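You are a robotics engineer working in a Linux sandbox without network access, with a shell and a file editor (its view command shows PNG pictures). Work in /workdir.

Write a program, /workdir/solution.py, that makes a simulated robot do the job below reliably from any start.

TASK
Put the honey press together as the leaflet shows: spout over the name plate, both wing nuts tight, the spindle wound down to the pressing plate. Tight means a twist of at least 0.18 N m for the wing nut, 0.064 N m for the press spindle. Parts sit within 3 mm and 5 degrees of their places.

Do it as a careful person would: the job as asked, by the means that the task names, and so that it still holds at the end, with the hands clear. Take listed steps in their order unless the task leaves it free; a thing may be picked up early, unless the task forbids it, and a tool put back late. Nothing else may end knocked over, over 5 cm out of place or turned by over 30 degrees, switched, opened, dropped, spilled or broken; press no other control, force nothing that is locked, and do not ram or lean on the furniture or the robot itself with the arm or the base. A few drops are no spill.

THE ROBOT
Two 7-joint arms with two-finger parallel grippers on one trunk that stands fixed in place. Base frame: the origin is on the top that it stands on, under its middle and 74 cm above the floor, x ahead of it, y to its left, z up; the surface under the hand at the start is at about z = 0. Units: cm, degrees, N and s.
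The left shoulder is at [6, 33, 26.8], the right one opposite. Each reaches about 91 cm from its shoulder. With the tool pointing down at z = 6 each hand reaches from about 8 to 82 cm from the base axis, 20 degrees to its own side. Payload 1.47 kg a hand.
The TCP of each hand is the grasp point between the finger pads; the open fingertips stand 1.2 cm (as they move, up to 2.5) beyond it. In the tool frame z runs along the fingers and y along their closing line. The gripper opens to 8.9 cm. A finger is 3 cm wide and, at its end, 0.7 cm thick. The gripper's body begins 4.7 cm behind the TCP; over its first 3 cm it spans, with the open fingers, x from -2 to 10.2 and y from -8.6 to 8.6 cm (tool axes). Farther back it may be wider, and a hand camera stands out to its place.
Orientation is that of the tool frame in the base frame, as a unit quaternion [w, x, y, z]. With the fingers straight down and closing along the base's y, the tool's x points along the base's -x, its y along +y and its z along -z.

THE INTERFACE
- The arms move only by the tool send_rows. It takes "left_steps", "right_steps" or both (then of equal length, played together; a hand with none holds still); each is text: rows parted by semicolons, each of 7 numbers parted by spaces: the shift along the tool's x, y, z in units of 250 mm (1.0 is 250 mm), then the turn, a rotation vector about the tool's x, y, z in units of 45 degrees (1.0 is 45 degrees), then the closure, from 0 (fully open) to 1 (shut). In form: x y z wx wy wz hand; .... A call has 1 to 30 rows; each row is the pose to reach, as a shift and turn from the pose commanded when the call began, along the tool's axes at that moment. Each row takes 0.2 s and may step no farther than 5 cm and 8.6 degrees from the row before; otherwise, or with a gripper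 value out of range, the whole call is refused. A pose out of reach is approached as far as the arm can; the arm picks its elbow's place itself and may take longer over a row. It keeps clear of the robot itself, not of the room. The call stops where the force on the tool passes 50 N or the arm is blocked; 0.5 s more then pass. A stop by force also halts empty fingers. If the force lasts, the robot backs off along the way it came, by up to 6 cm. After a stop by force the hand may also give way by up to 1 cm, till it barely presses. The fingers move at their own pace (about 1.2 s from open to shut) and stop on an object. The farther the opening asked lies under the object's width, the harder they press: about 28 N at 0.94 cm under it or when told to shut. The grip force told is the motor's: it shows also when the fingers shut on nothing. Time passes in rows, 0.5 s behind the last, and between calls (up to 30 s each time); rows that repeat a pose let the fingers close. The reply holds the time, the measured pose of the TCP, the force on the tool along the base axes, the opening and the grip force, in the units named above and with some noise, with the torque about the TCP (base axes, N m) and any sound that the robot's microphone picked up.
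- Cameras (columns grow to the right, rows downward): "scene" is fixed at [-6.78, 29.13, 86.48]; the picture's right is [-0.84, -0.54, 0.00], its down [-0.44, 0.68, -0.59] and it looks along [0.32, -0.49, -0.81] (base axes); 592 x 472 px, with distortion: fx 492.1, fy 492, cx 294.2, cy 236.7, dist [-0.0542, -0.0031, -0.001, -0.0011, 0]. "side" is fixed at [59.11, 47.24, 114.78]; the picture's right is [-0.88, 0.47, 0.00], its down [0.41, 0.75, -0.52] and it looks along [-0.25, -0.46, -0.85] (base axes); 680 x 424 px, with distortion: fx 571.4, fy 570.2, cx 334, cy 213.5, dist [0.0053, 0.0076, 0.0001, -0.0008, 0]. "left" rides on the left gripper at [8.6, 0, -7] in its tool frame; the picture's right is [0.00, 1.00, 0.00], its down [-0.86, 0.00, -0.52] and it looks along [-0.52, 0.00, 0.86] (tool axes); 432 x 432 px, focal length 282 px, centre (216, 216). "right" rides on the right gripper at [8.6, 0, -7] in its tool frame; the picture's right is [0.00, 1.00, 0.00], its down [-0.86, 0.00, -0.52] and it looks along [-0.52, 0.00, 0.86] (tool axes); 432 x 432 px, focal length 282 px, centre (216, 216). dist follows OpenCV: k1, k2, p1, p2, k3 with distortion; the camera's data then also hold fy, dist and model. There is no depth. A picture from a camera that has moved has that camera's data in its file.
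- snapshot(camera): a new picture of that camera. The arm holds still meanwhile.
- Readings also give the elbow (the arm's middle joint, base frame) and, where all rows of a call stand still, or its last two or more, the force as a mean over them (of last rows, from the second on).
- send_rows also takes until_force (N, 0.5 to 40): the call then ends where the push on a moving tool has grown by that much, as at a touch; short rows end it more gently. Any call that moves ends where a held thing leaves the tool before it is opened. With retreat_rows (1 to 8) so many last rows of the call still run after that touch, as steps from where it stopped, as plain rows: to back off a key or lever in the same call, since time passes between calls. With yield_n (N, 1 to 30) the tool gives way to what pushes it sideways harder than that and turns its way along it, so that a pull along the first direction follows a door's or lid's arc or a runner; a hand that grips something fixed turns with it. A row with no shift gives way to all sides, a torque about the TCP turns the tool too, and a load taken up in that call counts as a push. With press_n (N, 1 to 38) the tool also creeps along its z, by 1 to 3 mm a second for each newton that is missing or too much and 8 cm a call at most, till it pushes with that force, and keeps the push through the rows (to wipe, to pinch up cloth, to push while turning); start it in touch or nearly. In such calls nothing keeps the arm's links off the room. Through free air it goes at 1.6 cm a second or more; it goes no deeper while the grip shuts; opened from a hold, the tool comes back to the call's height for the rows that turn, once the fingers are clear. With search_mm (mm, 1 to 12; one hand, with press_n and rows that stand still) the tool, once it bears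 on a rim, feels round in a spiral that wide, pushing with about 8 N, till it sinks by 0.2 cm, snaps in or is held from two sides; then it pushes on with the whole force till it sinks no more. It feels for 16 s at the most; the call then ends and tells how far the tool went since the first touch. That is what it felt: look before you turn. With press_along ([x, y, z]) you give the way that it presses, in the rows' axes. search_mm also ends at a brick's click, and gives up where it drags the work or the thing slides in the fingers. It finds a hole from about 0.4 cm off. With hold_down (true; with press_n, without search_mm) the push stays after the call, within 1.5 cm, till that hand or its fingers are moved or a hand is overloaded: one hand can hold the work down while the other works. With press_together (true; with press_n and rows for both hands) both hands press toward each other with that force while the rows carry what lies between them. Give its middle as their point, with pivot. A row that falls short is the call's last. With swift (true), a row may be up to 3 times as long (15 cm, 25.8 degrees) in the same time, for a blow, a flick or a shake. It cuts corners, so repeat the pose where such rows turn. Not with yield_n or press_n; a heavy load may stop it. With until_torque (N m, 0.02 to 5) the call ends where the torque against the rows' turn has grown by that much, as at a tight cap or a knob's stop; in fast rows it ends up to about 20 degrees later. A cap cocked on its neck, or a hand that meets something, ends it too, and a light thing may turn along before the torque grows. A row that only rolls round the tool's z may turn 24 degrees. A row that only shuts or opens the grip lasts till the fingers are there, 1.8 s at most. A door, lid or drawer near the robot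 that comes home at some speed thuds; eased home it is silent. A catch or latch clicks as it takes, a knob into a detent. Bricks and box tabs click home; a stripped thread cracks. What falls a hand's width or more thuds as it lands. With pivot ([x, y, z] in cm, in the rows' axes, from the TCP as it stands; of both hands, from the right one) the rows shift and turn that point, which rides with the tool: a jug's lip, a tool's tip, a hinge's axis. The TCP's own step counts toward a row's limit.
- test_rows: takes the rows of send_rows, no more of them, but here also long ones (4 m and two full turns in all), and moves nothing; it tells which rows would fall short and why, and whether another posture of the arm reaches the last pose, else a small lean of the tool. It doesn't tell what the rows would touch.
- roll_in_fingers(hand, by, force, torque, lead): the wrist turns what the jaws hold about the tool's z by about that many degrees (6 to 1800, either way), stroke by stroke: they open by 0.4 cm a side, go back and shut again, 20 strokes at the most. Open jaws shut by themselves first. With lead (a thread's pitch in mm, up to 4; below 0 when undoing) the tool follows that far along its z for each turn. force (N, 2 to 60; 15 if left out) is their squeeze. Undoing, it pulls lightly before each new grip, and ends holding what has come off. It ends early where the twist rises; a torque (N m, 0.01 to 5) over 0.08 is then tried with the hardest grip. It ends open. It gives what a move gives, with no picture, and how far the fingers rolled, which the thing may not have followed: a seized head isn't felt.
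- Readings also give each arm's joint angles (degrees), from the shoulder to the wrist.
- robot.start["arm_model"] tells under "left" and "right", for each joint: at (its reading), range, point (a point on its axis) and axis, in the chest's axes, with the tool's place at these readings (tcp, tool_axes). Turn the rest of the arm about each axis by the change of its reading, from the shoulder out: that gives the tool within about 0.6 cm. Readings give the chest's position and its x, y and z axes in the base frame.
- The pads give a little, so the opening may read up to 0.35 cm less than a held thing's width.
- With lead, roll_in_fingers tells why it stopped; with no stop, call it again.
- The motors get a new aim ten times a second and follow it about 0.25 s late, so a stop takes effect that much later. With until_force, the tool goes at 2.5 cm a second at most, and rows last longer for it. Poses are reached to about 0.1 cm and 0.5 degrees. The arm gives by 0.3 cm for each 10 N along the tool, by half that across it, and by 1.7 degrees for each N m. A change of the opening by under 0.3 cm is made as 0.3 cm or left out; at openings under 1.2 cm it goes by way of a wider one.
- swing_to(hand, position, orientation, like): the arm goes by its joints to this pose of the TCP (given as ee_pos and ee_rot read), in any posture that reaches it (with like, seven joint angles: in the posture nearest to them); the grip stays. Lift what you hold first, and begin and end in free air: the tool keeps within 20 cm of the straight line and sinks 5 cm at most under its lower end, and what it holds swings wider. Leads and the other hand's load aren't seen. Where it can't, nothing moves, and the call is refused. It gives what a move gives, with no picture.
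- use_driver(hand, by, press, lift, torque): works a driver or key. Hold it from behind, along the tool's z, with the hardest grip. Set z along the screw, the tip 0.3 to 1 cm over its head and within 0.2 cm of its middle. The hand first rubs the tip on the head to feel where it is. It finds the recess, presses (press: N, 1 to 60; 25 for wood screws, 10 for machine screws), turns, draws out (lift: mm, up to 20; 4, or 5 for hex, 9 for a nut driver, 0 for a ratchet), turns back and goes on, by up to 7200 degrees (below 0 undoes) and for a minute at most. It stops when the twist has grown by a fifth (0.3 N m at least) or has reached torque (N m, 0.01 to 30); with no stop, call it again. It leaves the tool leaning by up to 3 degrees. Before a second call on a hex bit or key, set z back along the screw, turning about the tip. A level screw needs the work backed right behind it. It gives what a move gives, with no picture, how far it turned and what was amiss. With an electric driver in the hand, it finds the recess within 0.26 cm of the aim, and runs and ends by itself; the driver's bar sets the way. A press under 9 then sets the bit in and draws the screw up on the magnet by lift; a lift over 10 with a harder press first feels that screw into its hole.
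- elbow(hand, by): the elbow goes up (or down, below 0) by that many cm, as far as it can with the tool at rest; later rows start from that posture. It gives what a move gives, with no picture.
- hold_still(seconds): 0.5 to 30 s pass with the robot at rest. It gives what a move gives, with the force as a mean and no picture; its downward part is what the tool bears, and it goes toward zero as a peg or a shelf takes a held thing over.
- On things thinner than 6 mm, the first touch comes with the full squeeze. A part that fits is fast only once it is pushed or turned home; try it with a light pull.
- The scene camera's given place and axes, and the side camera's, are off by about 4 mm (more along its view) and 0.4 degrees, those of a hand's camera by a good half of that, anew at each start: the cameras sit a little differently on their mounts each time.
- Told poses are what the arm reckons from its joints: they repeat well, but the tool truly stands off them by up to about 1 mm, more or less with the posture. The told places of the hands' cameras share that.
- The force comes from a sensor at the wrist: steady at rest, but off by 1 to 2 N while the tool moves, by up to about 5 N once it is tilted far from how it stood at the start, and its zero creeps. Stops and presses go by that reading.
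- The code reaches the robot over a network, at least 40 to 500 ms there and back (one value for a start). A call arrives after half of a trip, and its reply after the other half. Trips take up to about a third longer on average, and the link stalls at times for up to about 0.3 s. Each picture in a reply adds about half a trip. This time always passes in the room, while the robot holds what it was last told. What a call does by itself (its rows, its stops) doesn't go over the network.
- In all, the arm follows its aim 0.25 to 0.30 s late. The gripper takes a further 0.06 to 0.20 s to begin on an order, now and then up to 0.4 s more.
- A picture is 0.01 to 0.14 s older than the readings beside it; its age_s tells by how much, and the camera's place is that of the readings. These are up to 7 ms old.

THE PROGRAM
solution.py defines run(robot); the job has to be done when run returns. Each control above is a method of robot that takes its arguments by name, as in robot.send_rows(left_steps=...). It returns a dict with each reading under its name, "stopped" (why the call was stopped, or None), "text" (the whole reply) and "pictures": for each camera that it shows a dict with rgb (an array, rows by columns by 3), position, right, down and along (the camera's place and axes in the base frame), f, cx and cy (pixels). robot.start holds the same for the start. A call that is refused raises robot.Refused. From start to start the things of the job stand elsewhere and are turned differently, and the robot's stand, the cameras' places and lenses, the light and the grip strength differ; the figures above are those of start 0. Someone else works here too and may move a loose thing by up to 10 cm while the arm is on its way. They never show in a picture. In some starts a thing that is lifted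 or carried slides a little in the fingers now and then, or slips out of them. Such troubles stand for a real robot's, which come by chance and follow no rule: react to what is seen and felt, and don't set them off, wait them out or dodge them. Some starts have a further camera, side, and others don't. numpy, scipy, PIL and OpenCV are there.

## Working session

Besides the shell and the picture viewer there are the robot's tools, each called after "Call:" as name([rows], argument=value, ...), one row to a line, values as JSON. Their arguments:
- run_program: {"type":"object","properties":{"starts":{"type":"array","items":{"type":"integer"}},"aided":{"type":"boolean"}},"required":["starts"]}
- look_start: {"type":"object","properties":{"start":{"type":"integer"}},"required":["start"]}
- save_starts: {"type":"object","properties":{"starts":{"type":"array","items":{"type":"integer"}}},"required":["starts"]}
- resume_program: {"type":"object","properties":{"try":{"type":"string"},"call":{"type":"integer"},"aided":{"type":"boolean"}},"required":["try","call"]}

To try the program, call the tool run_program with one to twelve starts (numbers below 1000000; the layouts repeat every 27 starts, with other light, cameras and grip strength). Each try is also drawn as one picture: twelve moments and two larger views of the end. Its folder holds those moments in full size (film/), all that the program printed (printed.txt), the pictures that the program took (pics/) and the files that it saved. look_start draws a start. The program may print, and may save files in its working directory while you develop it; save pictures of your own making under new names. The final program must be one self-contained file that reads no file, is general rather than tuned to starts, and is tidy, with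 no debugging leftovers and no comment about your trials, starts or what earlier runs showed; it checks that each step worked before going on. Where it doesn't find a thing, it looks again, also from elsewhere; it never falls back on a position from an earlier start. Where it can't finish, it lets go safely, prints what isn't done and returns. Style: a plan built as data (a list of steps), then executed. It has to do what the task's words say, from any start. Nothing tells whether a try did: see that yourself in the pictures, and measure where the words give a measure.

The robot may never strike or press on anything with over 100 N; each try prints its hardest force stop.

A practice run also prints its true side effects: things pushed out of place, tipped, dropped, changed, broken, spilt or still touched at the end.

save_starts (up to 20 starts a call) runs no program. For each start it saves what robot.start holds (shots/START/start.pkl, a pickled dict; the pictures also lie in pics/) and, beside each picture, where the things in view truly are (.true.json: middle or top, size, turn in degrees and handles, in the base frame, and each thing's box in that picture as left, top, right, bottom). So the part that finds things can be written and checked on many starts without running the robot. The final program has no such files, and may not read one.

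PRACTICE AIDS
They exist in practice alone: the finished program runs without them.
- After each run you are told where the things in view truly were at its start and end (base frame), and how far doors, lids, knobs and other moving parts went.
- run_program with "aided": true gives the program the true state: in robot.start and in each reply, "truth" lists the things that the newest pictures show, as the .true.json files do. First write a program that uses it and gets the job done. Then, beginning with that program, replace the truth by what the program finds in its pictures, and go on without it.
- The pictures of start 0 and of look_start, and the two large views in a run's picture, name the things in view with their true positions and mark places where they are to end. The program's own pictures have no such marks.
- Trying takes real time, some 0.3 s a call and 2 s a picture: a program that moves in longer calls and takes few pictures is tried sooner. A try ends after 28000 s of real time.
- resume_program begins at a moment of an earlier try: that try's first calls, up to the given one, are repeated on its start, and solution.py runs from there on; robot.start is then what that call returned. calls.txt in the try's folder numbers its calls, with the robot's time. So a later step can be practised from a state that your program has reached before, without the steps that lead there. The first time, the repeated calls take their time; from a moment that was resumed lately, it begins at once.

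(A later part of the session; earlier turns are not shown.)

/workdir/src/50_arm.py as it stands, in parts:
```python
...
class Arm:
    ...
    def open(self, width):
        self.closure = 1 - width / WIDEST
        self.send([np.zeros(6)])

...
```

```bash
cd /workdir && grep -n "def search" -A32 solution.py | grep -n "score\|def search"; sed -n 868,890p solution.py; grep -n "class Fit" -B2 -A10 solution.py
```

```text
1:822:    def search(self, solids, lie, count):
2:823-        """The places where the pattern of these solids stands out best, as (score, pose)."""
12:833-        scores = np.zeros((len(yaws), *self.shape), np.float32)
13:834-        for score, yaw in zip(scores, yaws):
20:841-                score += cv2.filter2D(levels[colour], -1, np.float32(kernel), borderType=cv2.BORDER_REPLICATE)
21:842-        best = scores.max(0)
23:844-        return [(best[i, j], standing(*self.places[i, j], 0, yaws[scores[:, i, j].argmax()]) @ lie.at)
        guesses = [T @ shift(z=4 + slide) @ turn('y', angle) @ shift(z=-4) for angle in angles for slide in slides]
        T = max((fit_pose(area.views, SHAPES['basket'], guess, LIES['basket'][1].leeway, others=area.known) for guess in guesses),
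                key=merit).pose
    return T


def identify(area, kind, count=3):
    """The fits of a kind of thing on a map, best first."""
    fits = []
    for lie in LIES[kind]:
        for score, guess in area.search(SHAPES[kind], lie, count):
            if kind == 'pan':
                guess = turned_to_spout(area, fit_pose(area.views, SHAPES[kind], guess, lie.leeway, others=area.known).pose)
            elif kind == 'basket' and lean(guess) > 45:
                guess = turned_to_mouth(area, guess)
            fits.append(replace(fit_pose(area.views, SHAPES[kind], guess, lie.leeway, others=area.known), score=score))
    return sorted(fits, key=lambda fit: -fit.score * fit.support)


def propped(kind, T):
    """Poses near T in which a part leans one way or another, as when it rests on something."""
    corners = np.concatenate([solid.corners for solid in placed(SHAPES[kind], T)])
    middle, poses = corners.mean(0), []
708-
709-@dataclass
710:class Fit:
711-    values: np.ndarray
712-    support: float      # how well the model's visible edges lie on edges of the pictures, 0 to 0.8
713-    count: int
714-    pose: np.ndarray = None
715-    score: float = 1.0  # how well the colours match, where they were looked at
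716-
717-
718-def fit_edges(sights, leeway, reaches):
719-    """Finds the values that lay models on the edges of pictures.
720-
```

Call:
run_program(starts=[390,391,392,393,394,395,396,397,398,399,400,401])

```text
start 390: the program ran to its end; ended at 1932 s after 1114 calls; force stops 0; side effects: none; picture: runs/044_start390/film.png
truly, at the start (base frame, cm): drip pan middle [15.0, 18.3, 1.5], turned -110.0 degrees; comb basket middle [23.5, -40.9, 4.0], turned -68.0 degrees; pressing plate middle [38.0, -34.9, 2.4], turned -99.0 degrees; cross bar middle [14.3, -8.6, 1.2], turned -85.0 degrees; wing nut middle [47.0, -43.1, 0.9], turned -17.0 degrees; wing nut middle [11.3, -23.4, 0.9], turned 24.0 degrees; press spindle middle [37.7, 3.1, 1.7], turned 117.0 degrees; honey press leaflet middle [56.0, -16.9, 13.3], turned -90.0 degrees; spindle rest middle [41.2, -18.5, 2.0], turned -90.0 degrees; honey press frame middle [28.0, -15.5, 8.0], turned -90.0 degrees
truly, at the end (base frame, cm): drip pan middle [26.6, -15.4, 3.3], turned -89.0 degrees; comb basket middle [28.1, -15.4, 6.2], turned -9.0 degrees; pressing plate middle [28.1, -15.3, 9.8], turned -9.0 degrees; cross bar middle [28.1, -15.4, 14.7], turned -90.0 degrees; wing nut middle [28.0, -23.3, 16.1], turned 32.0 degrees; wing nut middle [28.0, -7.7, 16.1], turned 96.0 degrees; press spindle middle [28.1, -15.4, 16.9], turned 0.0 degrees; honey press frame middle [28.0, -15.5, 8.0], turned -90.0 degrees; spindle rest middle [41.2, -18.5, 2.0], turned -90.0 degrees; honey press leaflet middle [56.0, -16.9, 13.3], turned -90.0 degrees; feed lid middle [36.5, 34.0, 5.0], turned 90.0 degrees
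set the drip pan in the frame, spout over the name plate: the pan is no longer where it was
The honey press is assembled.

start 391: the program ran to its end; ended at 2171 s after 1050 calls; force stops 0; side effects: none; picture: runs/044_start391/film.png
truly, at the start (base frame, cm): drip pan middle [21.2, 2.2, 1.5], turned -86.0 degrees; comb basket middle [15.9, -50.1, 4.0], turned 59.0 degrees; pressing plate middle [31.6, -48.2, 2.4], turned -119.0 degrees; cross bar middle [42.7, -8.3, 1.2], turned -81.0 degrees; wing nut middle [17.9, -28.1, 0.9], turned -88.0 degrees; wing nut middle [41.5, -39.8, 0.9], turned 167.0 degrees; press spindle middle [42.1, -28.1, 5.4], turned 89.0 degrees; honey press leaflet middle [56.9, -25.5, 13.3], turned -90.0 degrees; spindle rest middle [42.1, -28.1, 2.0], turned -91.0 degrees; honey press frame middle [28.0, -25.5, 8.0], turned -90.0 degrees; feed lid middle [36.5, 24.0, 5.0], turned 90.0 degrees; cone strainer middle [22.0, 24.5, 4.0], turned -90.0 degrees
truly, at the end (base frame, cm): drip pan middle [26.6, -25.6, 3.3], turned -89.0 degrees; comb basket middle [28.0, -25.6, 6.2], turned 149.0 degrees; pressing plate middle [28.0, -25.6, 9.8], turned -90.0 degrees; cross bar middle [28.1, -25.5, 14.7], turned -90.0 degrees; wing nut middle [28.0, -17.7, 16.1], turned 99.0 degrees; wing nut middle [28.0, -33.3, 16.1], turned -57.0 degrees; press spindle middle [28.1, -25.5, 16.9], turned 90.0 degrees; honey press frame middle [28.0, -25.5, 8.0], turned -90.0 degrees; spindle rest middle [42.2, -28.1, 2.0], turned -91.0 degrees; honey press leaflet middle [56.9, -25.5, 13.3], turned -90.0 degrees; juicer auger middle [40.5, 37.0, 4.1], turned -90.0 degrees; juicer leaflet middle [56.9, 49.5, 13.3], turned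 -90.0 degrees
The honey press is assembled.

start 392: the program ran to its end; ended at 2054 s after 1087 calls; force stops 0; side effects: none; picture: runs/044_start392/film.png
truly, at the start (base frame, cm): drip pan middle [22.7, 5.3, 1.5], turned 31.0 degrees; comb basket middle [12.6, -19.2, 4.0], turned -40.0 degrees; pressing plate middle [35.8, -47.9, 2.4], turned 18.0 degrees; cross bar middle [39.8, -2.1, 1.2], turned -97.0 degrees; wing nut middle [41.6, -18.6, 0.9], turned -77.0 degrees; wing nut middle [40.6, -38.2, 0.9], turned -46.0 degrees; press spindle middle [42.3, -26.6, 5.4], turned 93.0 degrees; honey press leaflet middle [56.9, -25.5, 13.3], turned -90.0 degrees; spindle rest middle [42.3, -26.6, 2.0], turned -87.0 degrees; honey press frame middle [28.0, -25.5, 8.0], turned -90.0 degrees; feed lid middle [36.5, 24.0, 5.0], turned 90.0 degrees
truly, at the end (base frame, cm): drip pan middle [26.5, -25.5, 3.3], turned -89.0 degrees; comb basket middle [27.9, -25.5, 6.2], turned -74.0 degrees; pressing plate middle [28.0, -25.4, 9.8], turned 48.0 degrees; cross bar middle [28.0, -25.5, 14.7], turned -90.0 degrees; wing nut middle [28.0, -33.3, 16.1], turned 30.0 degrees; wing nut middle [28.0, -17.7, 16.1], turned 64.0 degrees; press spindle middle [28.0, -25.5, 16.9], turned -180.0 degrees; honey press frame middle [28.0, -25.5, 8.0], turned -90.0 degrees; spindle rest middle [42.3, -26.6, 2.0], turned -87.0 degrees; honey press leaflet middle [56.9, -25.5, 13.3], turned -90.0 degrees; juicer auger middle [40.5, 37.0, 4.1], turned -90.0 degrees; juicer leaflet middle [56.9, 49.5, 13.3], turned -90.0 degrees
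put the cross bar on the posts: the bar is no longer where it was
The honey press is assembled.

start 393: the program ran to its end; ended at 1827 s after 1111 calls; force stops 0; side effects: none; picture: runs/044_start393/film.png
truly, at the start (base frame, cm): drip pan middle [17.0, -2.8, 1.5], turned -180.0 degrees; comb basket middle [27.5, -38.7, 4.0], turned -144.0 degrees; pressing plate middle [40.6, -39.5, 2.4], turned -85.0 degrees; cross bar middle [43.3, 9.2, 1.2], turned -78.0 degrees; wing nut middle [18.6, -16.8, 0.9], turned -43.0 degrees; wing nut middle [46.5, -29.6, 0.9], turned -52.0 degrees; press spindle middle [48.1, -18.9, 5.4], turned 89.0 degrees; honey press frame middle [33.0, -15.5, 8.0], turned -90.0 degrees; honey press leaflet middle [61.9, -15.5, 13.3], turned -90.0 degrees; spindle rest middle [48.1, -18.9, 2.0], turned -91.0 degrees; feed lid middle [41.5, 34.0, 5.0], turned 90.0 degrees
truly, at the end (base frame, cm): drip pan middle [31.6, -15.4, 3.3], turned -91.0 degrees; comb basket middle [33.0, -15.5, 6.2], turned -54.0 degrees; pressing plate middle [33.0, -15.4, 9.8], turned 5.0 degrees; cross bar middle [33.0, -15.4, 14.7], turned -90.0 degrees; wing nut middle [33.0, -7.7, 16.1], turned -175.0 degrees; wing nut middle [33.0, -23.3, 16.1], turned 65.0 degrees; press spindle middle [33.0, -15.4, 16.9], turned 90.0 degrees; honey press frame middle [33.0, -15.5, 8.0], turned -90.0 degrees; spindle rest middle [48.0, -18.9, 2.0], turned -91.0 degrees; honey press leaflet middle [61.9, -15.5, 13.3], turned -90.0 degrees; feed lid middle [41.5, 34.0, 5.0], turned 90.0 degrees
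set the drip pan in the frame, spout over the name plate: the pan is no longer where it was
The honey press is assembled.

start 394: the program ran to its end; ended at 2048 s after 1039 calls; force stops 0; side effects: none; picture: runs/044_start394/film.png
truly, at the start (base frame, cm): drip pan middle [18.3, 12.1, 1.5], turned -78.0 degrees; comb basket middle [26.2, -28.7, 4.0], turned -38.0 degrees; pressing plate middle [40.2, -30.7, 2.4], turned -153.0 degrees; cross bar middle [42.9, 11.0, 1.2], turned -95.0 degrees; wing nut middle [46.3, -4.5, 0.9], turned -97.0 degrees; wing nut middle [49.0, 6.7, 0.9], turned -82.0 degrees; press spindle middle [44.1, -16.4, 2.0], turned -167.0 degrees; honey press leaflet middle [61.9, -10.5, 13.3], turned -90.0 degrees; spindle rest middle [46.2, -13.5, 2.0], turned -90.0 degrees; honey press frame middle [33.0, -10.5, 8.0], turned -90.0 degrees; feed lid middle [41.5, 39.0, 5.0], turned 90.0 degrees
truly, at the end (base frame, cm): drip pan middle [31.5, -10.5, 3.3], turned -89.0 degrees; comb basket middle [32.9, -10.5, 6.2], turned -68.0 degrees; pressing plate middle [33.0, -10.5, 9.8], turned -33.0 degrees; cross bar middle [33.0, -10.5, 14.7], turned -90.0 degrees; wing nut middle [33.0, -18.3, 16.1], turned 158.0 degrees; wing nut middle [33.0, -2.7, 16.1], turned -178.0 degrees; press spindle middle [33.0, -10.5, 16.9], turned 32.0 degrees; honey press frame middle [33.0, -10.5, 8.0], turned -90.0 degrees; spindle rest middle [46.2, -13.5, 2.0], turned -90.0 degrees; honey press leaflet middle [61.9, -10.5, 13.3], turned -90.0 degrees; feed lid middle [41.5, 39.0, 5.0], turned 90.0 degrees
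The honey press is assembled.

start 395: the program ran to its end; ended at 1789 s after 1002 calls; force stops 0; side effects: none; picture: runs/044_start395/film.png
truly, at the start (base frame, cm): drip pan middle [14.7, -7.0, 1.5], turned -156.0 degrees; comb basket middle [18.5, -44.1, 4.0], turned -109.0 degrees; pressing plate middle [38.4, -39.8, 2.4], turned -152.0 degrees; cross bar middle [45.5, -1.9, 1.2], turned -83.0 degrees; wing nut middle [32.5, -5.5, 0.9], turned 84.0 degrees; wing nut middle [44.1, -31.1, 1.7], turned 4.0 degrees; press spindle middle [44.5, -24.4, 5.4], turned 96.0 degrees; honey press leaflet middle [60.5, -19.5, 13.3], turned -90.0 degrees; spindle rest middle [44.5, -24.4, 2.0], turned -84.0 degrees; honey press frame middle [33.0, -20.5, 8.0], turned -90.0 degrees; feed lid middle [41.5, 29.0, 5.0], turned 90.0 degrees; cone strainer middle [27.0, 29.5, 4.0], turned -90.0 degrees
truly, at the end (base frame, cm): drip pan middle [31.5, -20.5, 3.3], turned -89.0 degrees; comb basket middle [33.0, -20.5, 6.2], turned -19.0 degrees; pressing plate middle [33.0, -20.5, 9.8], turned -122.0 degrees; cross bar middle [33.1, -20.4, 14.7], turned -90.0 degrees; wing nut middle [33.0, -12.7, 16.1], turned 3.0 degrees; wing nut middle [33.0, -28.3, 16.1], turned -25.0 degrees; press spindle middle [33.1, -20.4, 16.9], turned 120.0 degrees; honey press frame middle [33.0, -20.5, 8.0], turned -90.0 degrees; spindle rest middle [44.3, -24.5, 2.0], turned -84.0 degrees; honey press leaflet middle [60.5, -19.5, 13.3], turned -90.0 degrees
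The honey press is assembled.

start 396: the program ran to its end; ended at 2213 s after 1180 calls; force stops 0; side effects: none; picture: runs/044_start396/film.png
truly, at the start (base frame, cm): drip pan middle [18.1, 12.7, 1.5], turned 142.0 degrees; comb basket middle [35.3, -38.0, 4.0], turned -72.0 degrees; pressing plate middle [14.7, -12.7, 2.4], turned -8.0 degrees; cross bar middle [37.6, 20.1, 1.2], turned 90.0 degrees; wing nut middle [28.2, -25.5, 0.9], turned -153.0 degrees; wing nut middle [20.5, -4.1, 0.9], turned -3.0 degrees; press spindle middle [42.4, 4.3, 1.7], turned 146.0 degrees; honey press leaflet middle [61.9, -10.5, 13.3], turned -90.0 degrees; spindle rest middle [46.2, -13.5, 2.0], turned -90.0 degrees; honey press frame middle [33.0, -10.5, 8.0], turned -90.0 degrees
truly, at the end (base frame, cm): drip pan middle [31.4, -10.5, 3.3], turned -91.0 degrees; comb basket middle [33.0, -10.6, 6.2], turned -42.0 degrees; pressing plate middle [32.9, -10.4, 9.8], turned -128.0 degrees; cross bar middle [33.1, -10.5, 14.7], turned 90.0 degrees; wing nut middle [33.0, -18.3, 16.1], turned -58.0 degrees; wing nut middle [33.0, -2.7, 16.1], turned -27.0 degrees; press spindle middle [33.1, -10.5, 16.9], turned -112.0 degrees; honey press frame middle [33.0, -10.5, 8.0], turned -90.0 degrees; spindle rest middle [46.2, -13.5, 2.0], turned -90.0 degrees; honey press leaflet middle [61.9, -10.5, 13.3], turned -90.0 degrees; feed lid middle [41.5, 39.0, 5.0], turned 90.0 degrees
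start the second wing nut: the right arm was stopped in row 10 (right hand): the held thing left the tool
start the second wing nut: the right arm was stopped in row 3 (right hand): the held thing left the tool
The honey press is assembled.

start 397: the program ran to its end; ended at 1624 s after 1020 calls; force stops 0; side effects: none; picture: runs/044_start397/film.png
truly, at the start (base frame, cm): drip pan middle [18.9, -2.9, 1.5], turned 7.0 degrees; comb basket middle [19.1, -46.0, 4.0], turned 133.0 degrees; pressing plate middle [33.0, -48.1, 2.4], turned -136.0 degrees; cross bar middle [47.6, -2.2, 1.2], turned -83.0 degrees; wing nut middle [45.2, -23.8, 1.9], turned 173.0 degrees; wing nut middle [20.6, -25.7, 0.9], turned -139.0 degrees; press spindle middle [44.6, -28.8, 5.4], turned 83.0 degrees; honey press leaflet middle [61.9, -25.5, 13.3], turned -90.0 degrees; honey press frame middle [33.0, -25.5, 8.0], turned -90.0 degrees; spindle rest middle [44.6, -28.8, 2.0], turned -97.0 degrees; feed lid middle [41.5, 24.0, 5.0], turned 90.0 degrees; juicer auger middle [45.5, 37.0, 4.1], turned -90.0 degrees
truly, at the end (base frame, cm): drip pan middle [31.5, -25.4, 3.3], turned -90.0 degrees; comb basket middle [33.0, -25.5, 6.2], turned -167.0 degrees; pressing plate middle [33.1, -25.5, 9.8], turned -47.0 degrees; cross bar middle [33.1, -25.5, 14.7], turned -90.0 degrees; wing nut middle [33.0, -33.3, 16.1], turned 121.0 degrees; wing nut middle [33.0, -17.7, 16.1], turned 154.0 degrees; press spindle middle [33.1, -25.5, 16.9], turned 28.0 degrees; honey press frame middle [33.0, -25.5, 8.0], turned -90.0 degrees; spindle rest middle [44.6, -28.8, 2.0], turned -97.0 degrees; honey press leaflet middle [61.9, -25.5, 13.3], turned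 -90.0 degrees; juicer base middle [33.0, 49.5, 7.6], turned -90.0 degrees; juicer auger middle [45.5, 37.0, 4.1], turned -90.0 degrees
put the cross bar on the posts: the right arm was stopped in row 4 (right hand): the held thing left the tool
The honey press is assembled.

start 398: the program ran to its end; ended at 1767 s after 1048 calls; force stops 0; side effects: none; picture: runs/044_start398/film.png
truly, at the start (base frame, cm): drip pan middle [17.4, 11.3, 1.5], turned -22.0 degrees; comb basket middle [25.0, -34.3, 4.0], turned 75.0 degrees; pressing plate middle [37.9, -36.4, 2.4], turned 92.0 degrees; cross bar middle [37.2, 19.1, 1.2], turned 107.0 degrees; wing nut middle [45.7, -3.8, 1.7], turned -41.0 degrees; wing nut middle [30.4, -24.7, 0.9], turned -37.0 degrees; press spindle middle [13.5, -20.0, 1.7], turned -104.0 degrees; honey press frame middle [33.0, -10.5, 8.0], turned -90.0 degrees; spindle rest middle [47.5, -9.9, 2.0], turned -91.0 degrees; honey press leaflet middle [61.2, -14.7, 13.3], turned -90.0 degrees; feed lid middle [41.5, 39.0, 5.0], turned 90.0 degrees
truly, at the end (base frame, cm): drip pan middle [31.5, -10.5, 3.3], turned -89.0 degrees; comb basket middle [33.0, -10.5, 6.2], turned 105.0 degrees; pressing plate middle [33.0, -10.4, 9.8], turned -178.0 degrees; cross bar middle [33.0, -10.4, 14.7], turned 90.0 degrees; wing nut middle [33.0, -2.7, 16.1], turned -58.0 degrees; wing nut middle [33.0, -18.3, 16.1], turned 8.0 degrees; press spindle middle [33.0, -10.4, 16.9], turned 5.0 degrees; honey press frame middle [33.0, -10.5, 8.0], turned -90.0 degrees; spindle rest middle [47.5, -9.9, 2.0], turned -91.0 degrees; honey press leaflet middle [61.2, -14.7, 13.3], turned -90.0 degrees; feed lid middle [41.5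, 39.0, 5.0], turned 90.0 degrees
The honey press is assembled.

start 399: the program ran to its end; ended at 2180 s after 1173 calls; force stops 0; side effects: none; picture: runs/044_start399/film.png
truly, at the start (base frame, cm): drip pan middle [32.7, 18.2, 1.5], turned 15.0 degrees; comb basket middle [14.9, -17.9, 4.0], turned -8.0 degrees; pressing plate middle [40.4, -29.1, 2.4], turned -116.0 degrees; cross bar middle [45.4, 9.6, 1.2], turned -93.0 degrees; wing nut middle [47.3, -3.9, 0.9], turned 77.0 degrees; wing nut middle [31.2, -41.3, 0.9], turned 132.0 degrees; press spindle middle [43.9, -14.6, 5.4], turned 93.0 degrees; spindle rest middle [43.9, -14.6, 2.0], turned -87.0 degrees; honey press frame middle [33.0, -10.5, 8.0], turned -90.0 degrees; honey press leaflet middle [61.8, -8.8, 13.3], turned -90.0 degrees; feed lid middle [41.5, 39.0, 5.0], turned 90.0 degrees; cone strainer middle [27.0, 39.5, 4.0], turned -90.0 degrees
truly, at the end (base frame, cm): drip pan middle [31.4, -10.5, 3.3], turned -91.0 degrees; comb basket middle [32.9, -10.6, 6.2], turned -8.0 degrees; pressing plate middle [33.0, -10.6, 9.8], turned -56.0 degrees; cross bar middle [33.0, -10.5, 14.7], turned -90.0 degrees; wing nut middle [33.0, -18.3, 16.1], turned 91.0 degrees; wing nut middle [32.9, -2.7, 16.1], turned 154.0 degrees; press spindle middle [33.0, -10.5, 16.9], turned 90.0 degrees; honey press frame middle [33.0, -10.5, 8.0], turned -90.0 degrees; spindle rest middle [43.9, -14.6, 2.0], turned -87.0 degrees; honey press leaflet middle [61.8, -8.8, 13.3], turned -90.0 degrees; feed lid middle [41.5, 39.0, 5.0], turned 90.0 degrees
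set the drip pan in the frame, spout over the name plate: the right arm was stopped in row 5 (right hand): the held thing left the tool
start the first wing nut: the right arm was stopped in row 5 (right hand): the held thing left the tool
The honey press is assembled.

start 400: the program ran to its end; ended at 1744 s after 1022 calls; force stops 0; side effects: none; picture: runs/044_start400/film.png
truly, at the start (base frame, cm): drip pan middle [29.5, 4.8, 1.5], turned -71.0 degrees; comb basket middle [27.1, -50.7, 4.0], turned 89.0 degrees; pressing plate middle [39.9, -52.3, 2.4], turned -11.0 degrees; cross bar middle [45.1, 0.3, 1.2], turned -93.0 degrees; wing nut middle [42.6, -42.7, 0.9], turned -87.0 degrees; wing nut middle [36.8, -40.0, 0.9], turned -165.0 degrees; press spindle middle [44.3, -27.5, 5.4], turned 84.0 degrees; honey press leaflet middle [60.6, -30.4, 13.3], turned -90.0 degrees; feed lid middle [41.5, 24.0, 5.0], turned 90.0 degrees; spindle rest middle [44.3, -27.5, 2.0], turned -96.0 degrees; honey press frame middle [33.0, -25.5, 8.0], turned -90.0 degrees; cone strainer middle [27.0, 24.5, 4.0], turned -90.0 degrees; juicer auger middle [45.5, 37.0, 4.1], turned -90.0 degrees
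truly, at the end (base frame, cm): drip pan middle [31.6, -25.6, 3.3], turned -90.0 degrees; comb basket middle [33.0, -25.5, 6.2], turned -1.0 degrees; pressing plate middle [33.0, -25.5, 9.8], turned 113.0 degrees; cross bar middle [33.0, -25.5, 14.7], turned -90.0 degrees; wing nut middle [33.0, -17.7, 16.1], turned 14.0 degrees; wing nut middle [33.0, -33.3, 16.1], turned -131.0 degrees; press spindle middle [33.0, -25.5, 16.9], turned 92.0 degrees; honey press frame middle [33.0, -25.5, 8.0], turned -90.0 degrees; spindle rest middle [44.4, -27.5, 2.0], turned -95.0 degrees; honey press leaflet middle [60.6, -30.4, 13.3], turned -90.0 degrees; juicer base middle [33.0, 49.5, 7.6], turned -90.0 degrees; juicer auger middle [45.5, 37.0, 4.1], turned -90.0 degrees
The honey press is assembled.

start 401: the program ran to its end; ended at 2069 s after 1229 calls; force stops 0; side effects: none; picture: runs/044_start401/film.png
truly, at the start (base frame, cm): drip pan middle [19.6, 12.2, 1.5], turned -134.0 degrees; comb basket middle [19.4, -35.6, 4.0], turned -165.0 degrees; pressing plate middle [36.8, -40.4, 2.4], turned -165.0 degrees; cross bar middle [36.5, 6.3, 1.2], turned -109.0 degrees; wing nut middle [21.8, -1.5, 0.9], turned 153.0 degrees; wing nut middle [41.8, -31.5, 0.9], turned 167.0 degrees; press spindle middle [41.0, -15.6, 5.4], turned 86.0 degrees; honey press leaflet middle [56.9, -15.5, 13.3], turned -90.0 degrees; spindle rest middle [41.0, -15.6, 2.0], turned -94.0 degrees; honey press frame middle [28.0, -15.5, 8.0], turned -90.0 degrees
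truly, at the end (base frame, cm): drip pan middle [26.5, -15.4, 3.3], turned -90.0 degrees; comb basket middle [27.9, -15.5, 6.2], turned -108.0 degrees; pressing plate middle [28.0, -15.4, 9.8], turned -135.0 degrees; cross bar middle [28.0, -15.5, 14.7], turned -90.0 degrees; wing nut middle [28.0, -7.7, 16.1], turned 122.0 degrees; wing nut middle [28.0, -23.3, 16.1], turned -58.0 degrees; press spindle middle [28.0, -15.5, 16.9], turned 91.0 degrees; honey press frame middle [28.0, -15.5, 8.0], turned -90.0 degrees; spindle rest middle [41.1, -15.6, 2.0], turned -94.0 degrees; honey press leaflet middle [56.9, -15.5, 13.3], turned -90.0 degrees; feed lid middle [36.5, 34.0, 5.0], turned 90.0 degrees
stand the basket in the pan: the basket is no longer where it was
start the first wing nut: the right arm was stopped in row 6 (right hand): the held thing left the tool
The honey press is assembled.
```

```bash
cd /workdir; ls runs/044_start390 runs/044_start390/film; head -5 runs/044_start390/calls.txt | cut -c1-250; tail -30 runs/044_start390/calls.txt | cut -c1-250; grep -n "TIGHT\|until_torque" solution.py
```

```text
runs/044_start390:
calls.txt
film
film.png
pics
printed.txt
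solution.py

runs/044_start390/film:
00_0s.png
01_38s.png
02_97s.png
03_191s.png
04_318s.png
05_450s.png
06_694s.png
07_963s.png
08_1187s.png
09_1388s.png
10_1709s.png
11_1932s.png
1 1.4 s send_rows
2 2.7 s send_rows
3 3.5 s send_rows
4 7.2 s swing_to
5 8.5 s swing_to
1085 1895.1 s send_rows
1086 1896.2 s hold_still
1087 1897.0 s send_rows
1088 1898.2 s hold_still
1089 1899.4 s send_rows
1090 1900.7 s send_rows
1091 1903.4 s send_rows
1092 1904.3 s send_rows
1093 1905.1 s send_rows
1094 1906.2 s hold_still
1095 1906.3 s snapshot
1096 1909.3 s swing_to
1097 1911.8 s swing_to
1098 1912.7 s send_rows
1099 1913.5 s send_rows
1100 1914.6 s hold_still
1101 1914.7 s snapshot
1102 1916.2 s send_rows
1103 1917.0 s send_rows
1104 1917.9 s send_rows
1105 1919.0 s hold_still
1106 1919.1 s snapshot
1107 1922.0 s swing_to
1108 1924.4 s swing_to
1109 1925.3 s send_rows
1110 1926.2 s send_rows
1111 1927.3 s hold_still
1112 1927.4 s snapshot
1113 1929.8 s hold_still
1114 1931.9 s hold_still
2099:                elif screw(ahead(), until_torque=SNUG)['stopped']:
```

View /workdir/runs/044_start396/film.png

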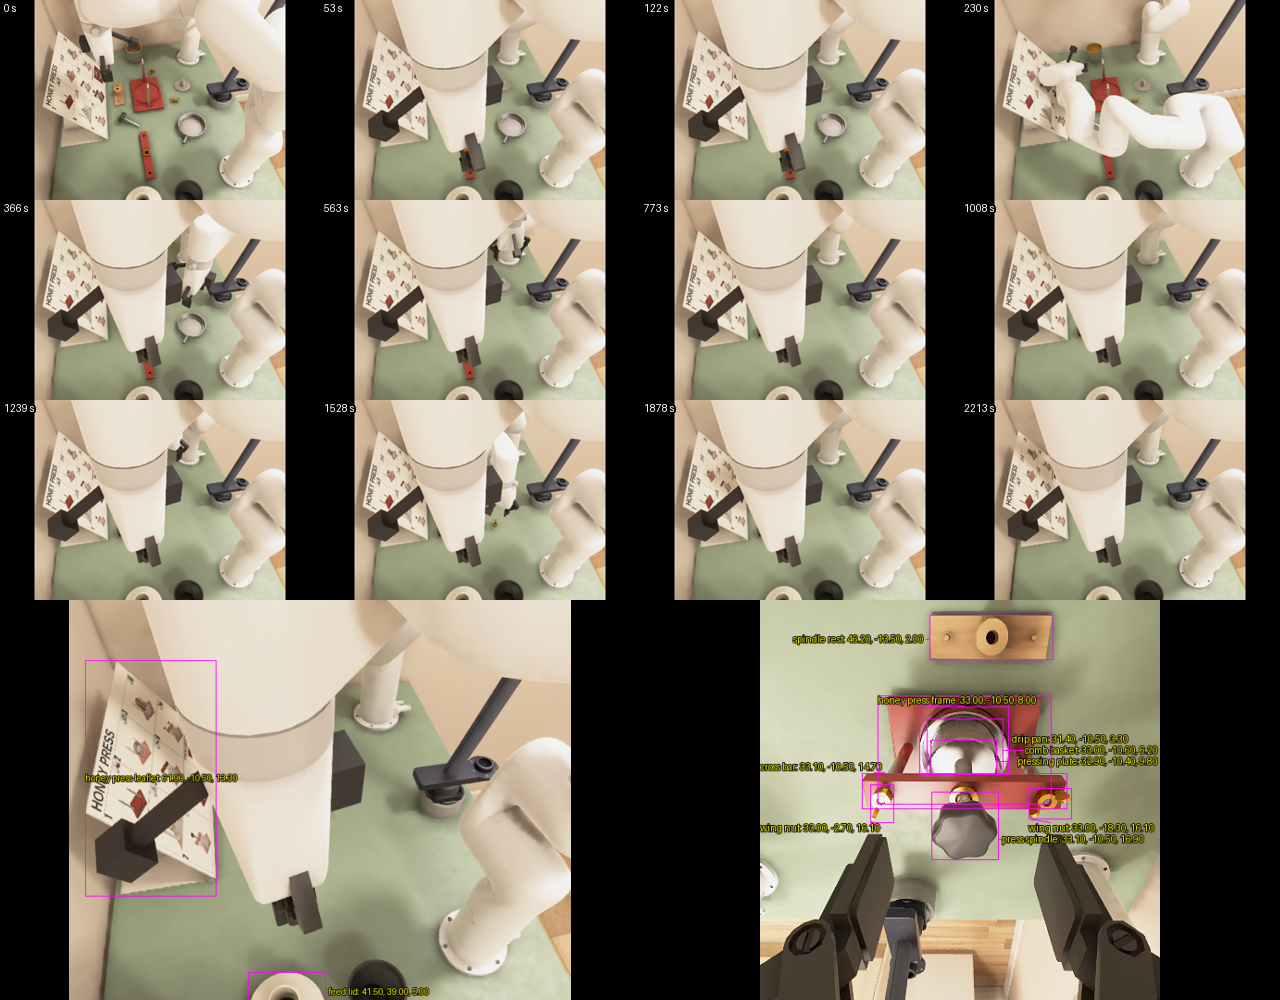

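```bash
cd /workdir && cmp solution.py runs/044_start390/solution.py && echo "same as run"; grep -n "SNUG\|TWIST" solution.py; sed -n 2060,2209p solution.py; grep -n -i "open(\|pickle\|truth\|start [0-9]\|trial\|debug\|imwrite\|\.save(" solution.py
```

```text
same as run
1676:SNUG = 0.06         # N m from which on a thread is turned in small steps
2098:                    small_steps -= twist < SNUG
2099:                elif screw(ahead(), until_torque=SNUG)['stopped']:
        T = self.scout.refit(name, views, (0.2, 0.2, 0.1, 0.3, 0.3, 10))
        ahead = 185 - (route.choice + 185 - heading(T)) % thread.period
        self.poses[name] = standing(*T[:3, 3], route.choice + ahead)
        arm.roll(5 - ahead)
        arm.move(shift(z=2) @ self.poses[name] @ grip.at, exact=True)
        arm.lower(self.poses[name] @ grip.at)
        return arm, route.choice

    def screw_down(self, name):
        """Turns a started part stroke by stroke, and in small steps where its twist has begun to rise."""
        thread, (arm, last) = SEATS[name].thread, self.reach_round(name)
        grip, small_steps = thread.grip, 2

        def ahead():
            return wrap(heading(self.poses[name]) - last - 90) + 90

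        def screw(angle, **options):
            before, T = heading(arm.tool), self.poses[name]
            reply = arm.orbit(T[:3, 3], angle, thread.pitch, **options)
            turned = wrap(before - heading(arm.tool) - 90) + 90
            self.poses[name] = self.scout.offered[name] = shift(z=-thread.pitch * turned / 360) @ T @ turn('z', -turned)
            return reply

        while self.poses[name][2, 3] > thread.end - 0.35:
            arm.move(self.poses[name] @ grip.at, exact=True)
            arm.rest()
            free = arm.reading('ft_torque')[2]
            self.clasp(arm, name, grip)
            for _ in range(70):
                if ahead() <= 3:
                    break
                if small_steps:
                    screw(3)
                    arm.rest()
                    twist = arm.reading('ft_torque')[2] - free
                    if twist >= thread.twist:
                        arm.open(grip.opening)
                        return self.mover.rise(arm)
                    small_steps -= twist < SNUG
                elif screw(ahead(), until_torque=SNUG)['stopped']:
                    small_steps = 8
            arm.open(grip.opening)
            arm.roll(-180)
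            self.poses[name] = self.poses[name] @ turn('z', 180)
        raise Setback(f'the {kind_of(name)} does not get tight')

    def wind(self, name):
        """Winds a started part down until it is tight, and looks whether it is all the way down."""
        if name not in self.scout.mounted:
            self.mount(name)
        self.scout.mounted.discard(name)
        self.scout.offered[name] = self.poses[name]
        self.screw_down(name)
        if not self.sits(name) or self.poses[name][2, 3] > SEATS[name].thread.end + 0.25:
            raise Setback(f'the {kind_of(name)} is not wound down')

    def review(self):
        """Looks whether all parts are still in their places."""
        _, views = self.scout.close_views('plate', 32)
        frame = self.scout.see_press(views, 0.3)['frame']
        for name, seat in SEATS.items():
            fit = fit_pose(views, SHAPES[kind_of(name)], self.poses[name], (0.1, 0.1, 0.1, 0.3, 0.3, 2), (8, 4, 2),
                           self.scout.hiders(views, [name]))
            if fit.count > FEW and (fit.support < FIRM or not seat.holds(inverse(frame) @ fit.pose, 1.6)):
                raise Setback(f'the {kind_of(name)} has left its place')

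    # ---- setbacks

    def put_back(self, arm):
        """Sets the held part down where it came from, or on a free spot, or else straight below."""
        name, T = arm.held, self.poses[arm.held]
        back = [(T, -3 if name == 'spindle' and lean(T) < 25 else 5)] if T[2, 3] < 1.5 else []
        routes = [Route([goal @ inverse(arm.load)], cost, goal) for goal, cost in back + self.free_spots(name, [T])]
        try:
            goal = self.mover.go(arm, routes, (arm.opening, arm.grip.opening)).choice
        except NoRoom:
            T = arm.tool @ arm.load
            goal = shift(z=-min(solid.corners[:, 2].min() for solid in shape_of(name, T))) @ T
        self.scout.offered.pop(name, None)
        self.set_down(arm, goal)

    def clear_hands(self):
        """Puts down what is held, opens the fingers and lifts the hands."""
        for arm in self.mover.arms:
            arm.rest(1.5)
            if arm.opening < 0.15:
                arm.held = None
            if arm.held:
                self.put_back(arm)
            if arm.reading('grasp_force') > 5:
                arm.open(np.clip(arm.opening + 1, 2.6, WIDEST))
            self.mover.rise(arm)

    def recover(self):
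        self.clear_hands()
        if 'frame' in self.poses:
            self.scout.survey()
        self.upset = False


# ---------------------------------------------------------------------------- the plan

@dataclass
class Step:
    title: str
    action: object
    parts: tuple = ()
    attempts: int = 10
    needed: bool = True


PLAN = [
    Step('find the press and its parts', Job.prepare),
    Step('see that the first wing nut stays within reach', Job.clear_way, ('nut 1',), 6, False),
    Step('see that the second wing nut stays within reach', Job.clear_way, ('nut 2',), 6, False),
    Step('see that the spindle stays within reach', Job.clear_way, ('spindle',), 6, False),
    Step('set the drip pan in the frame, spout over the name plate', Job.mount, ('pan',)),
    Step('stand the basket in the pan', Job.mount, ('basket',)),
    Step('lay the pressing plate in the basket', Job.mount, ('plate',)),
    Step('put the cross bar on the posts', Job.mount, ('bar',)),
    Step('start the first wing nut', Job.mount, ('nut 1',)),
    Step('tighten the first wing nut', Job.wind, ('nut 1',)),
    Step('start the second wing nut', Job.mount, ('nut 2',)),
    Step('tighten the second wing nut', Job.wind, ('nut 2',)),
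    Step('start the spindle in the bar', Job.mount, ('spindle',)),
    Step('wind the spindle down to the plate', Job.wind, ('spindle',)),
    Step('look the press over', Job.review),
]


def carry_out(job, step):
    """Tries a step until it has worked; tells whether the work can go on."""
    for _ in range(step.attempts):
        try:
            if job.upset:
                job.recover()
            step.action(job, *step.parts)
            return True
        except Exception as setback:
            job.upset = True
            print(f'{step.title}: {setback}')
    return not step.needed


def run(robot):
    job = Job(robot)
    left = list(itertools.dropwhile(lambda step: carry_out(job, step), PLAN))
        job.clear_hands()
    print('Not done: ' + '; '.join(step.title for step in left) if left else 'The honey press is assembled.')
1019:    def open(self, width):
1400:        arm.open(WIDEST)
1895:        arm.open(0)
1905:        arm.open(grip.opening)
1921:        arm.open(arm.grip.opening)
2054:        arm.open(grip.opening)
2096:                        arm.open(grip.opening)
2101:            arm.open(grip.opening)
2150:                arm.open(np.clip(arm.opening + 1, 2.6, WIDEST))
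```

```bash
cd /workdir && python3 - <<'E'
from PIL import Image, ImageDraw
import glob
W=Image.new('RGB',(4*400,3*400))
for i,s in enumerate(range(390,402)):
    f=sorted(glob.glob(f'runs/044_start{s}/pics/*_right.png'),key=lambda p:int(p.split('/')[-1].split('_')[0]))[-1]
    im=Image.open(f).convert('RGB').resize((400,400)); ImageDraw.Draw(im).text((5,5),str(s),fill=(255,0,255)); W.paste(im,(i%4*400,i//4*400))
W.save('tmp/end44.png')
E
```

```text
(no output)
```

View /workdir/tmp/end44.png

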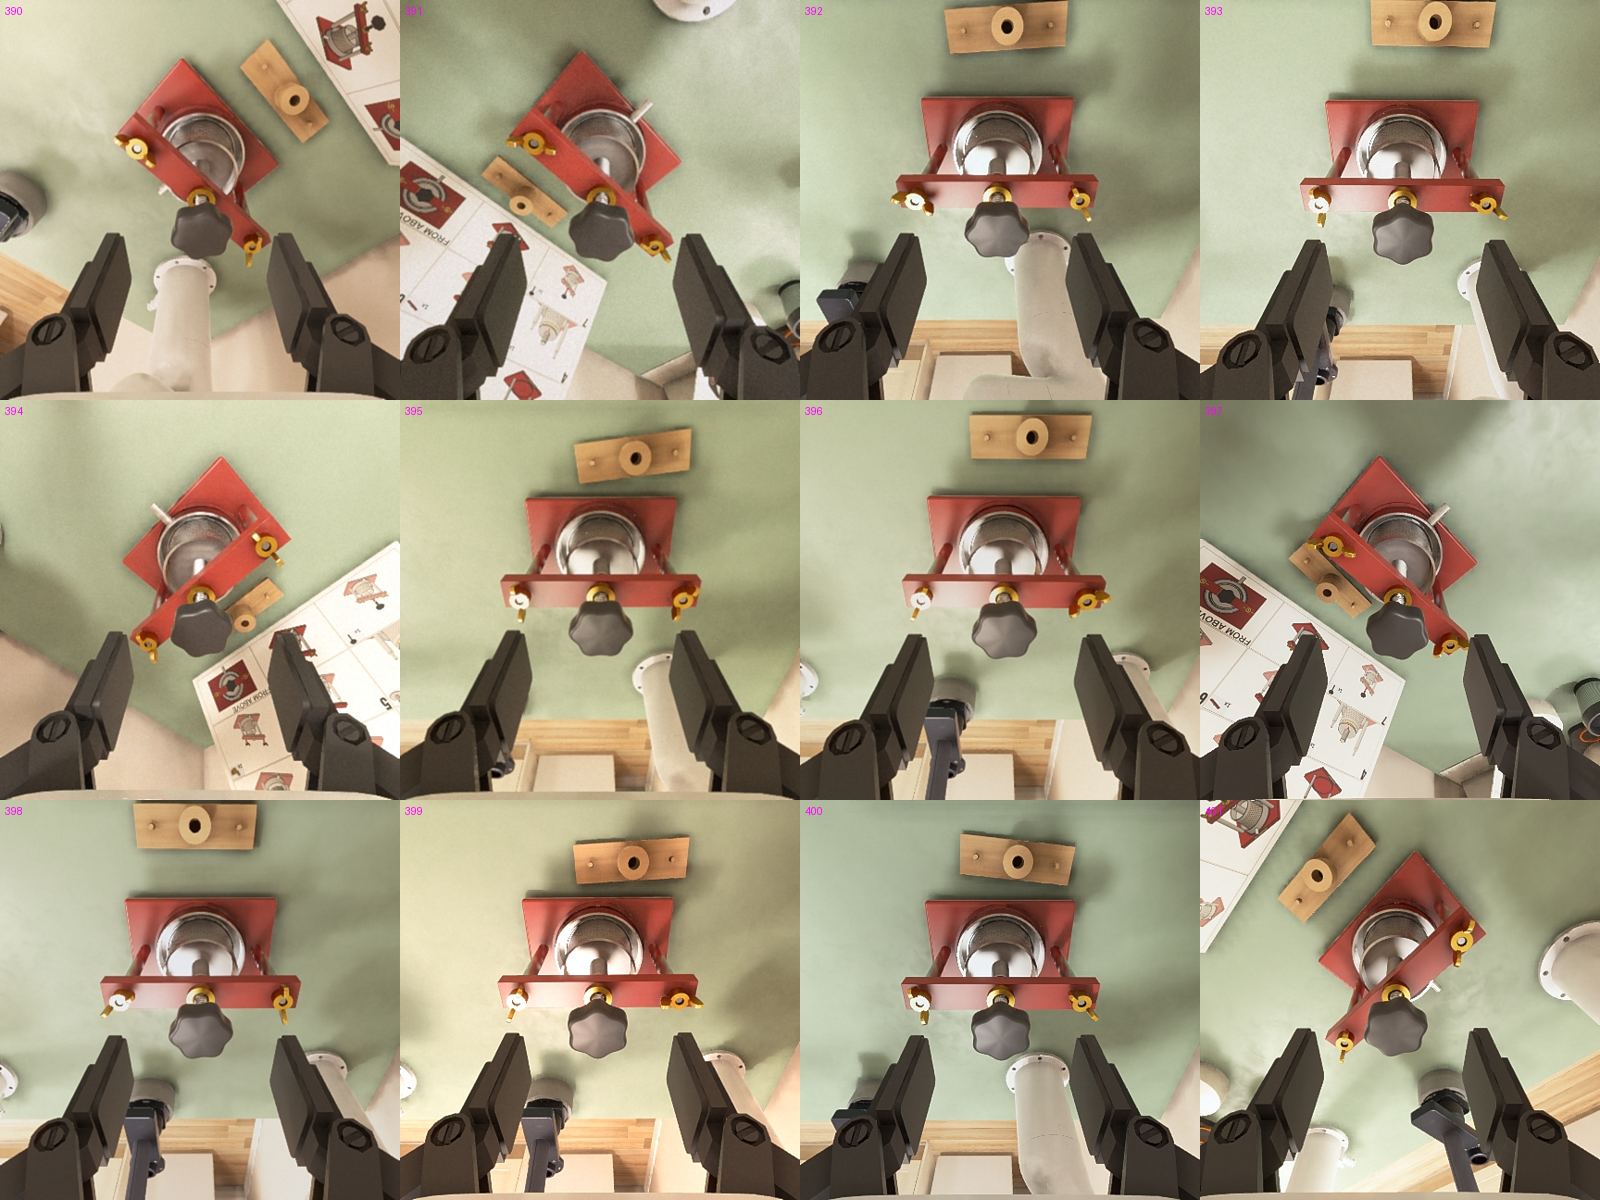

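```bash
cd /workdir && grep -n "class Thread" -A12 solution.py; grep -n "Thread(" solution.py; cmp solution.py bak/final6.py && echo final6
```

```text
1626:class Thread:
1627-    pitch: float
1628-    end: float          # the height of the part when it is wound down
1629-    twist: float        # N m to which it is tightened
1630-    period: float       # the turn after which it offers the same grip
1631-    grip: Grip
1632-
1633-
1634-@dataclass
1635-class Seat:
1636-    """A part's place in the frame's axes; for a threaded part, the place where the thread takes."""
1637-    at: np.ndarray
1638-    yaws: tuple         # the turns that it may have there
1662:NUT = Thread(0.125, SHOULDER + BAR_TOP, 0.26, 180, Grip(pinch((0, 0, 1.9), 90, 0, 0.45, 0.33), 0.33, 5.4))
1663:SCREW = Thread(0.6, BASE_TOP + PAN_FLOOR + COMB_TOP + PLATE_TOP, 0.14, 60, Grip(pinch((0, 0, 8.4), 30, 0, 1.0, 4.7), 4.7, 6.6))
final6
```

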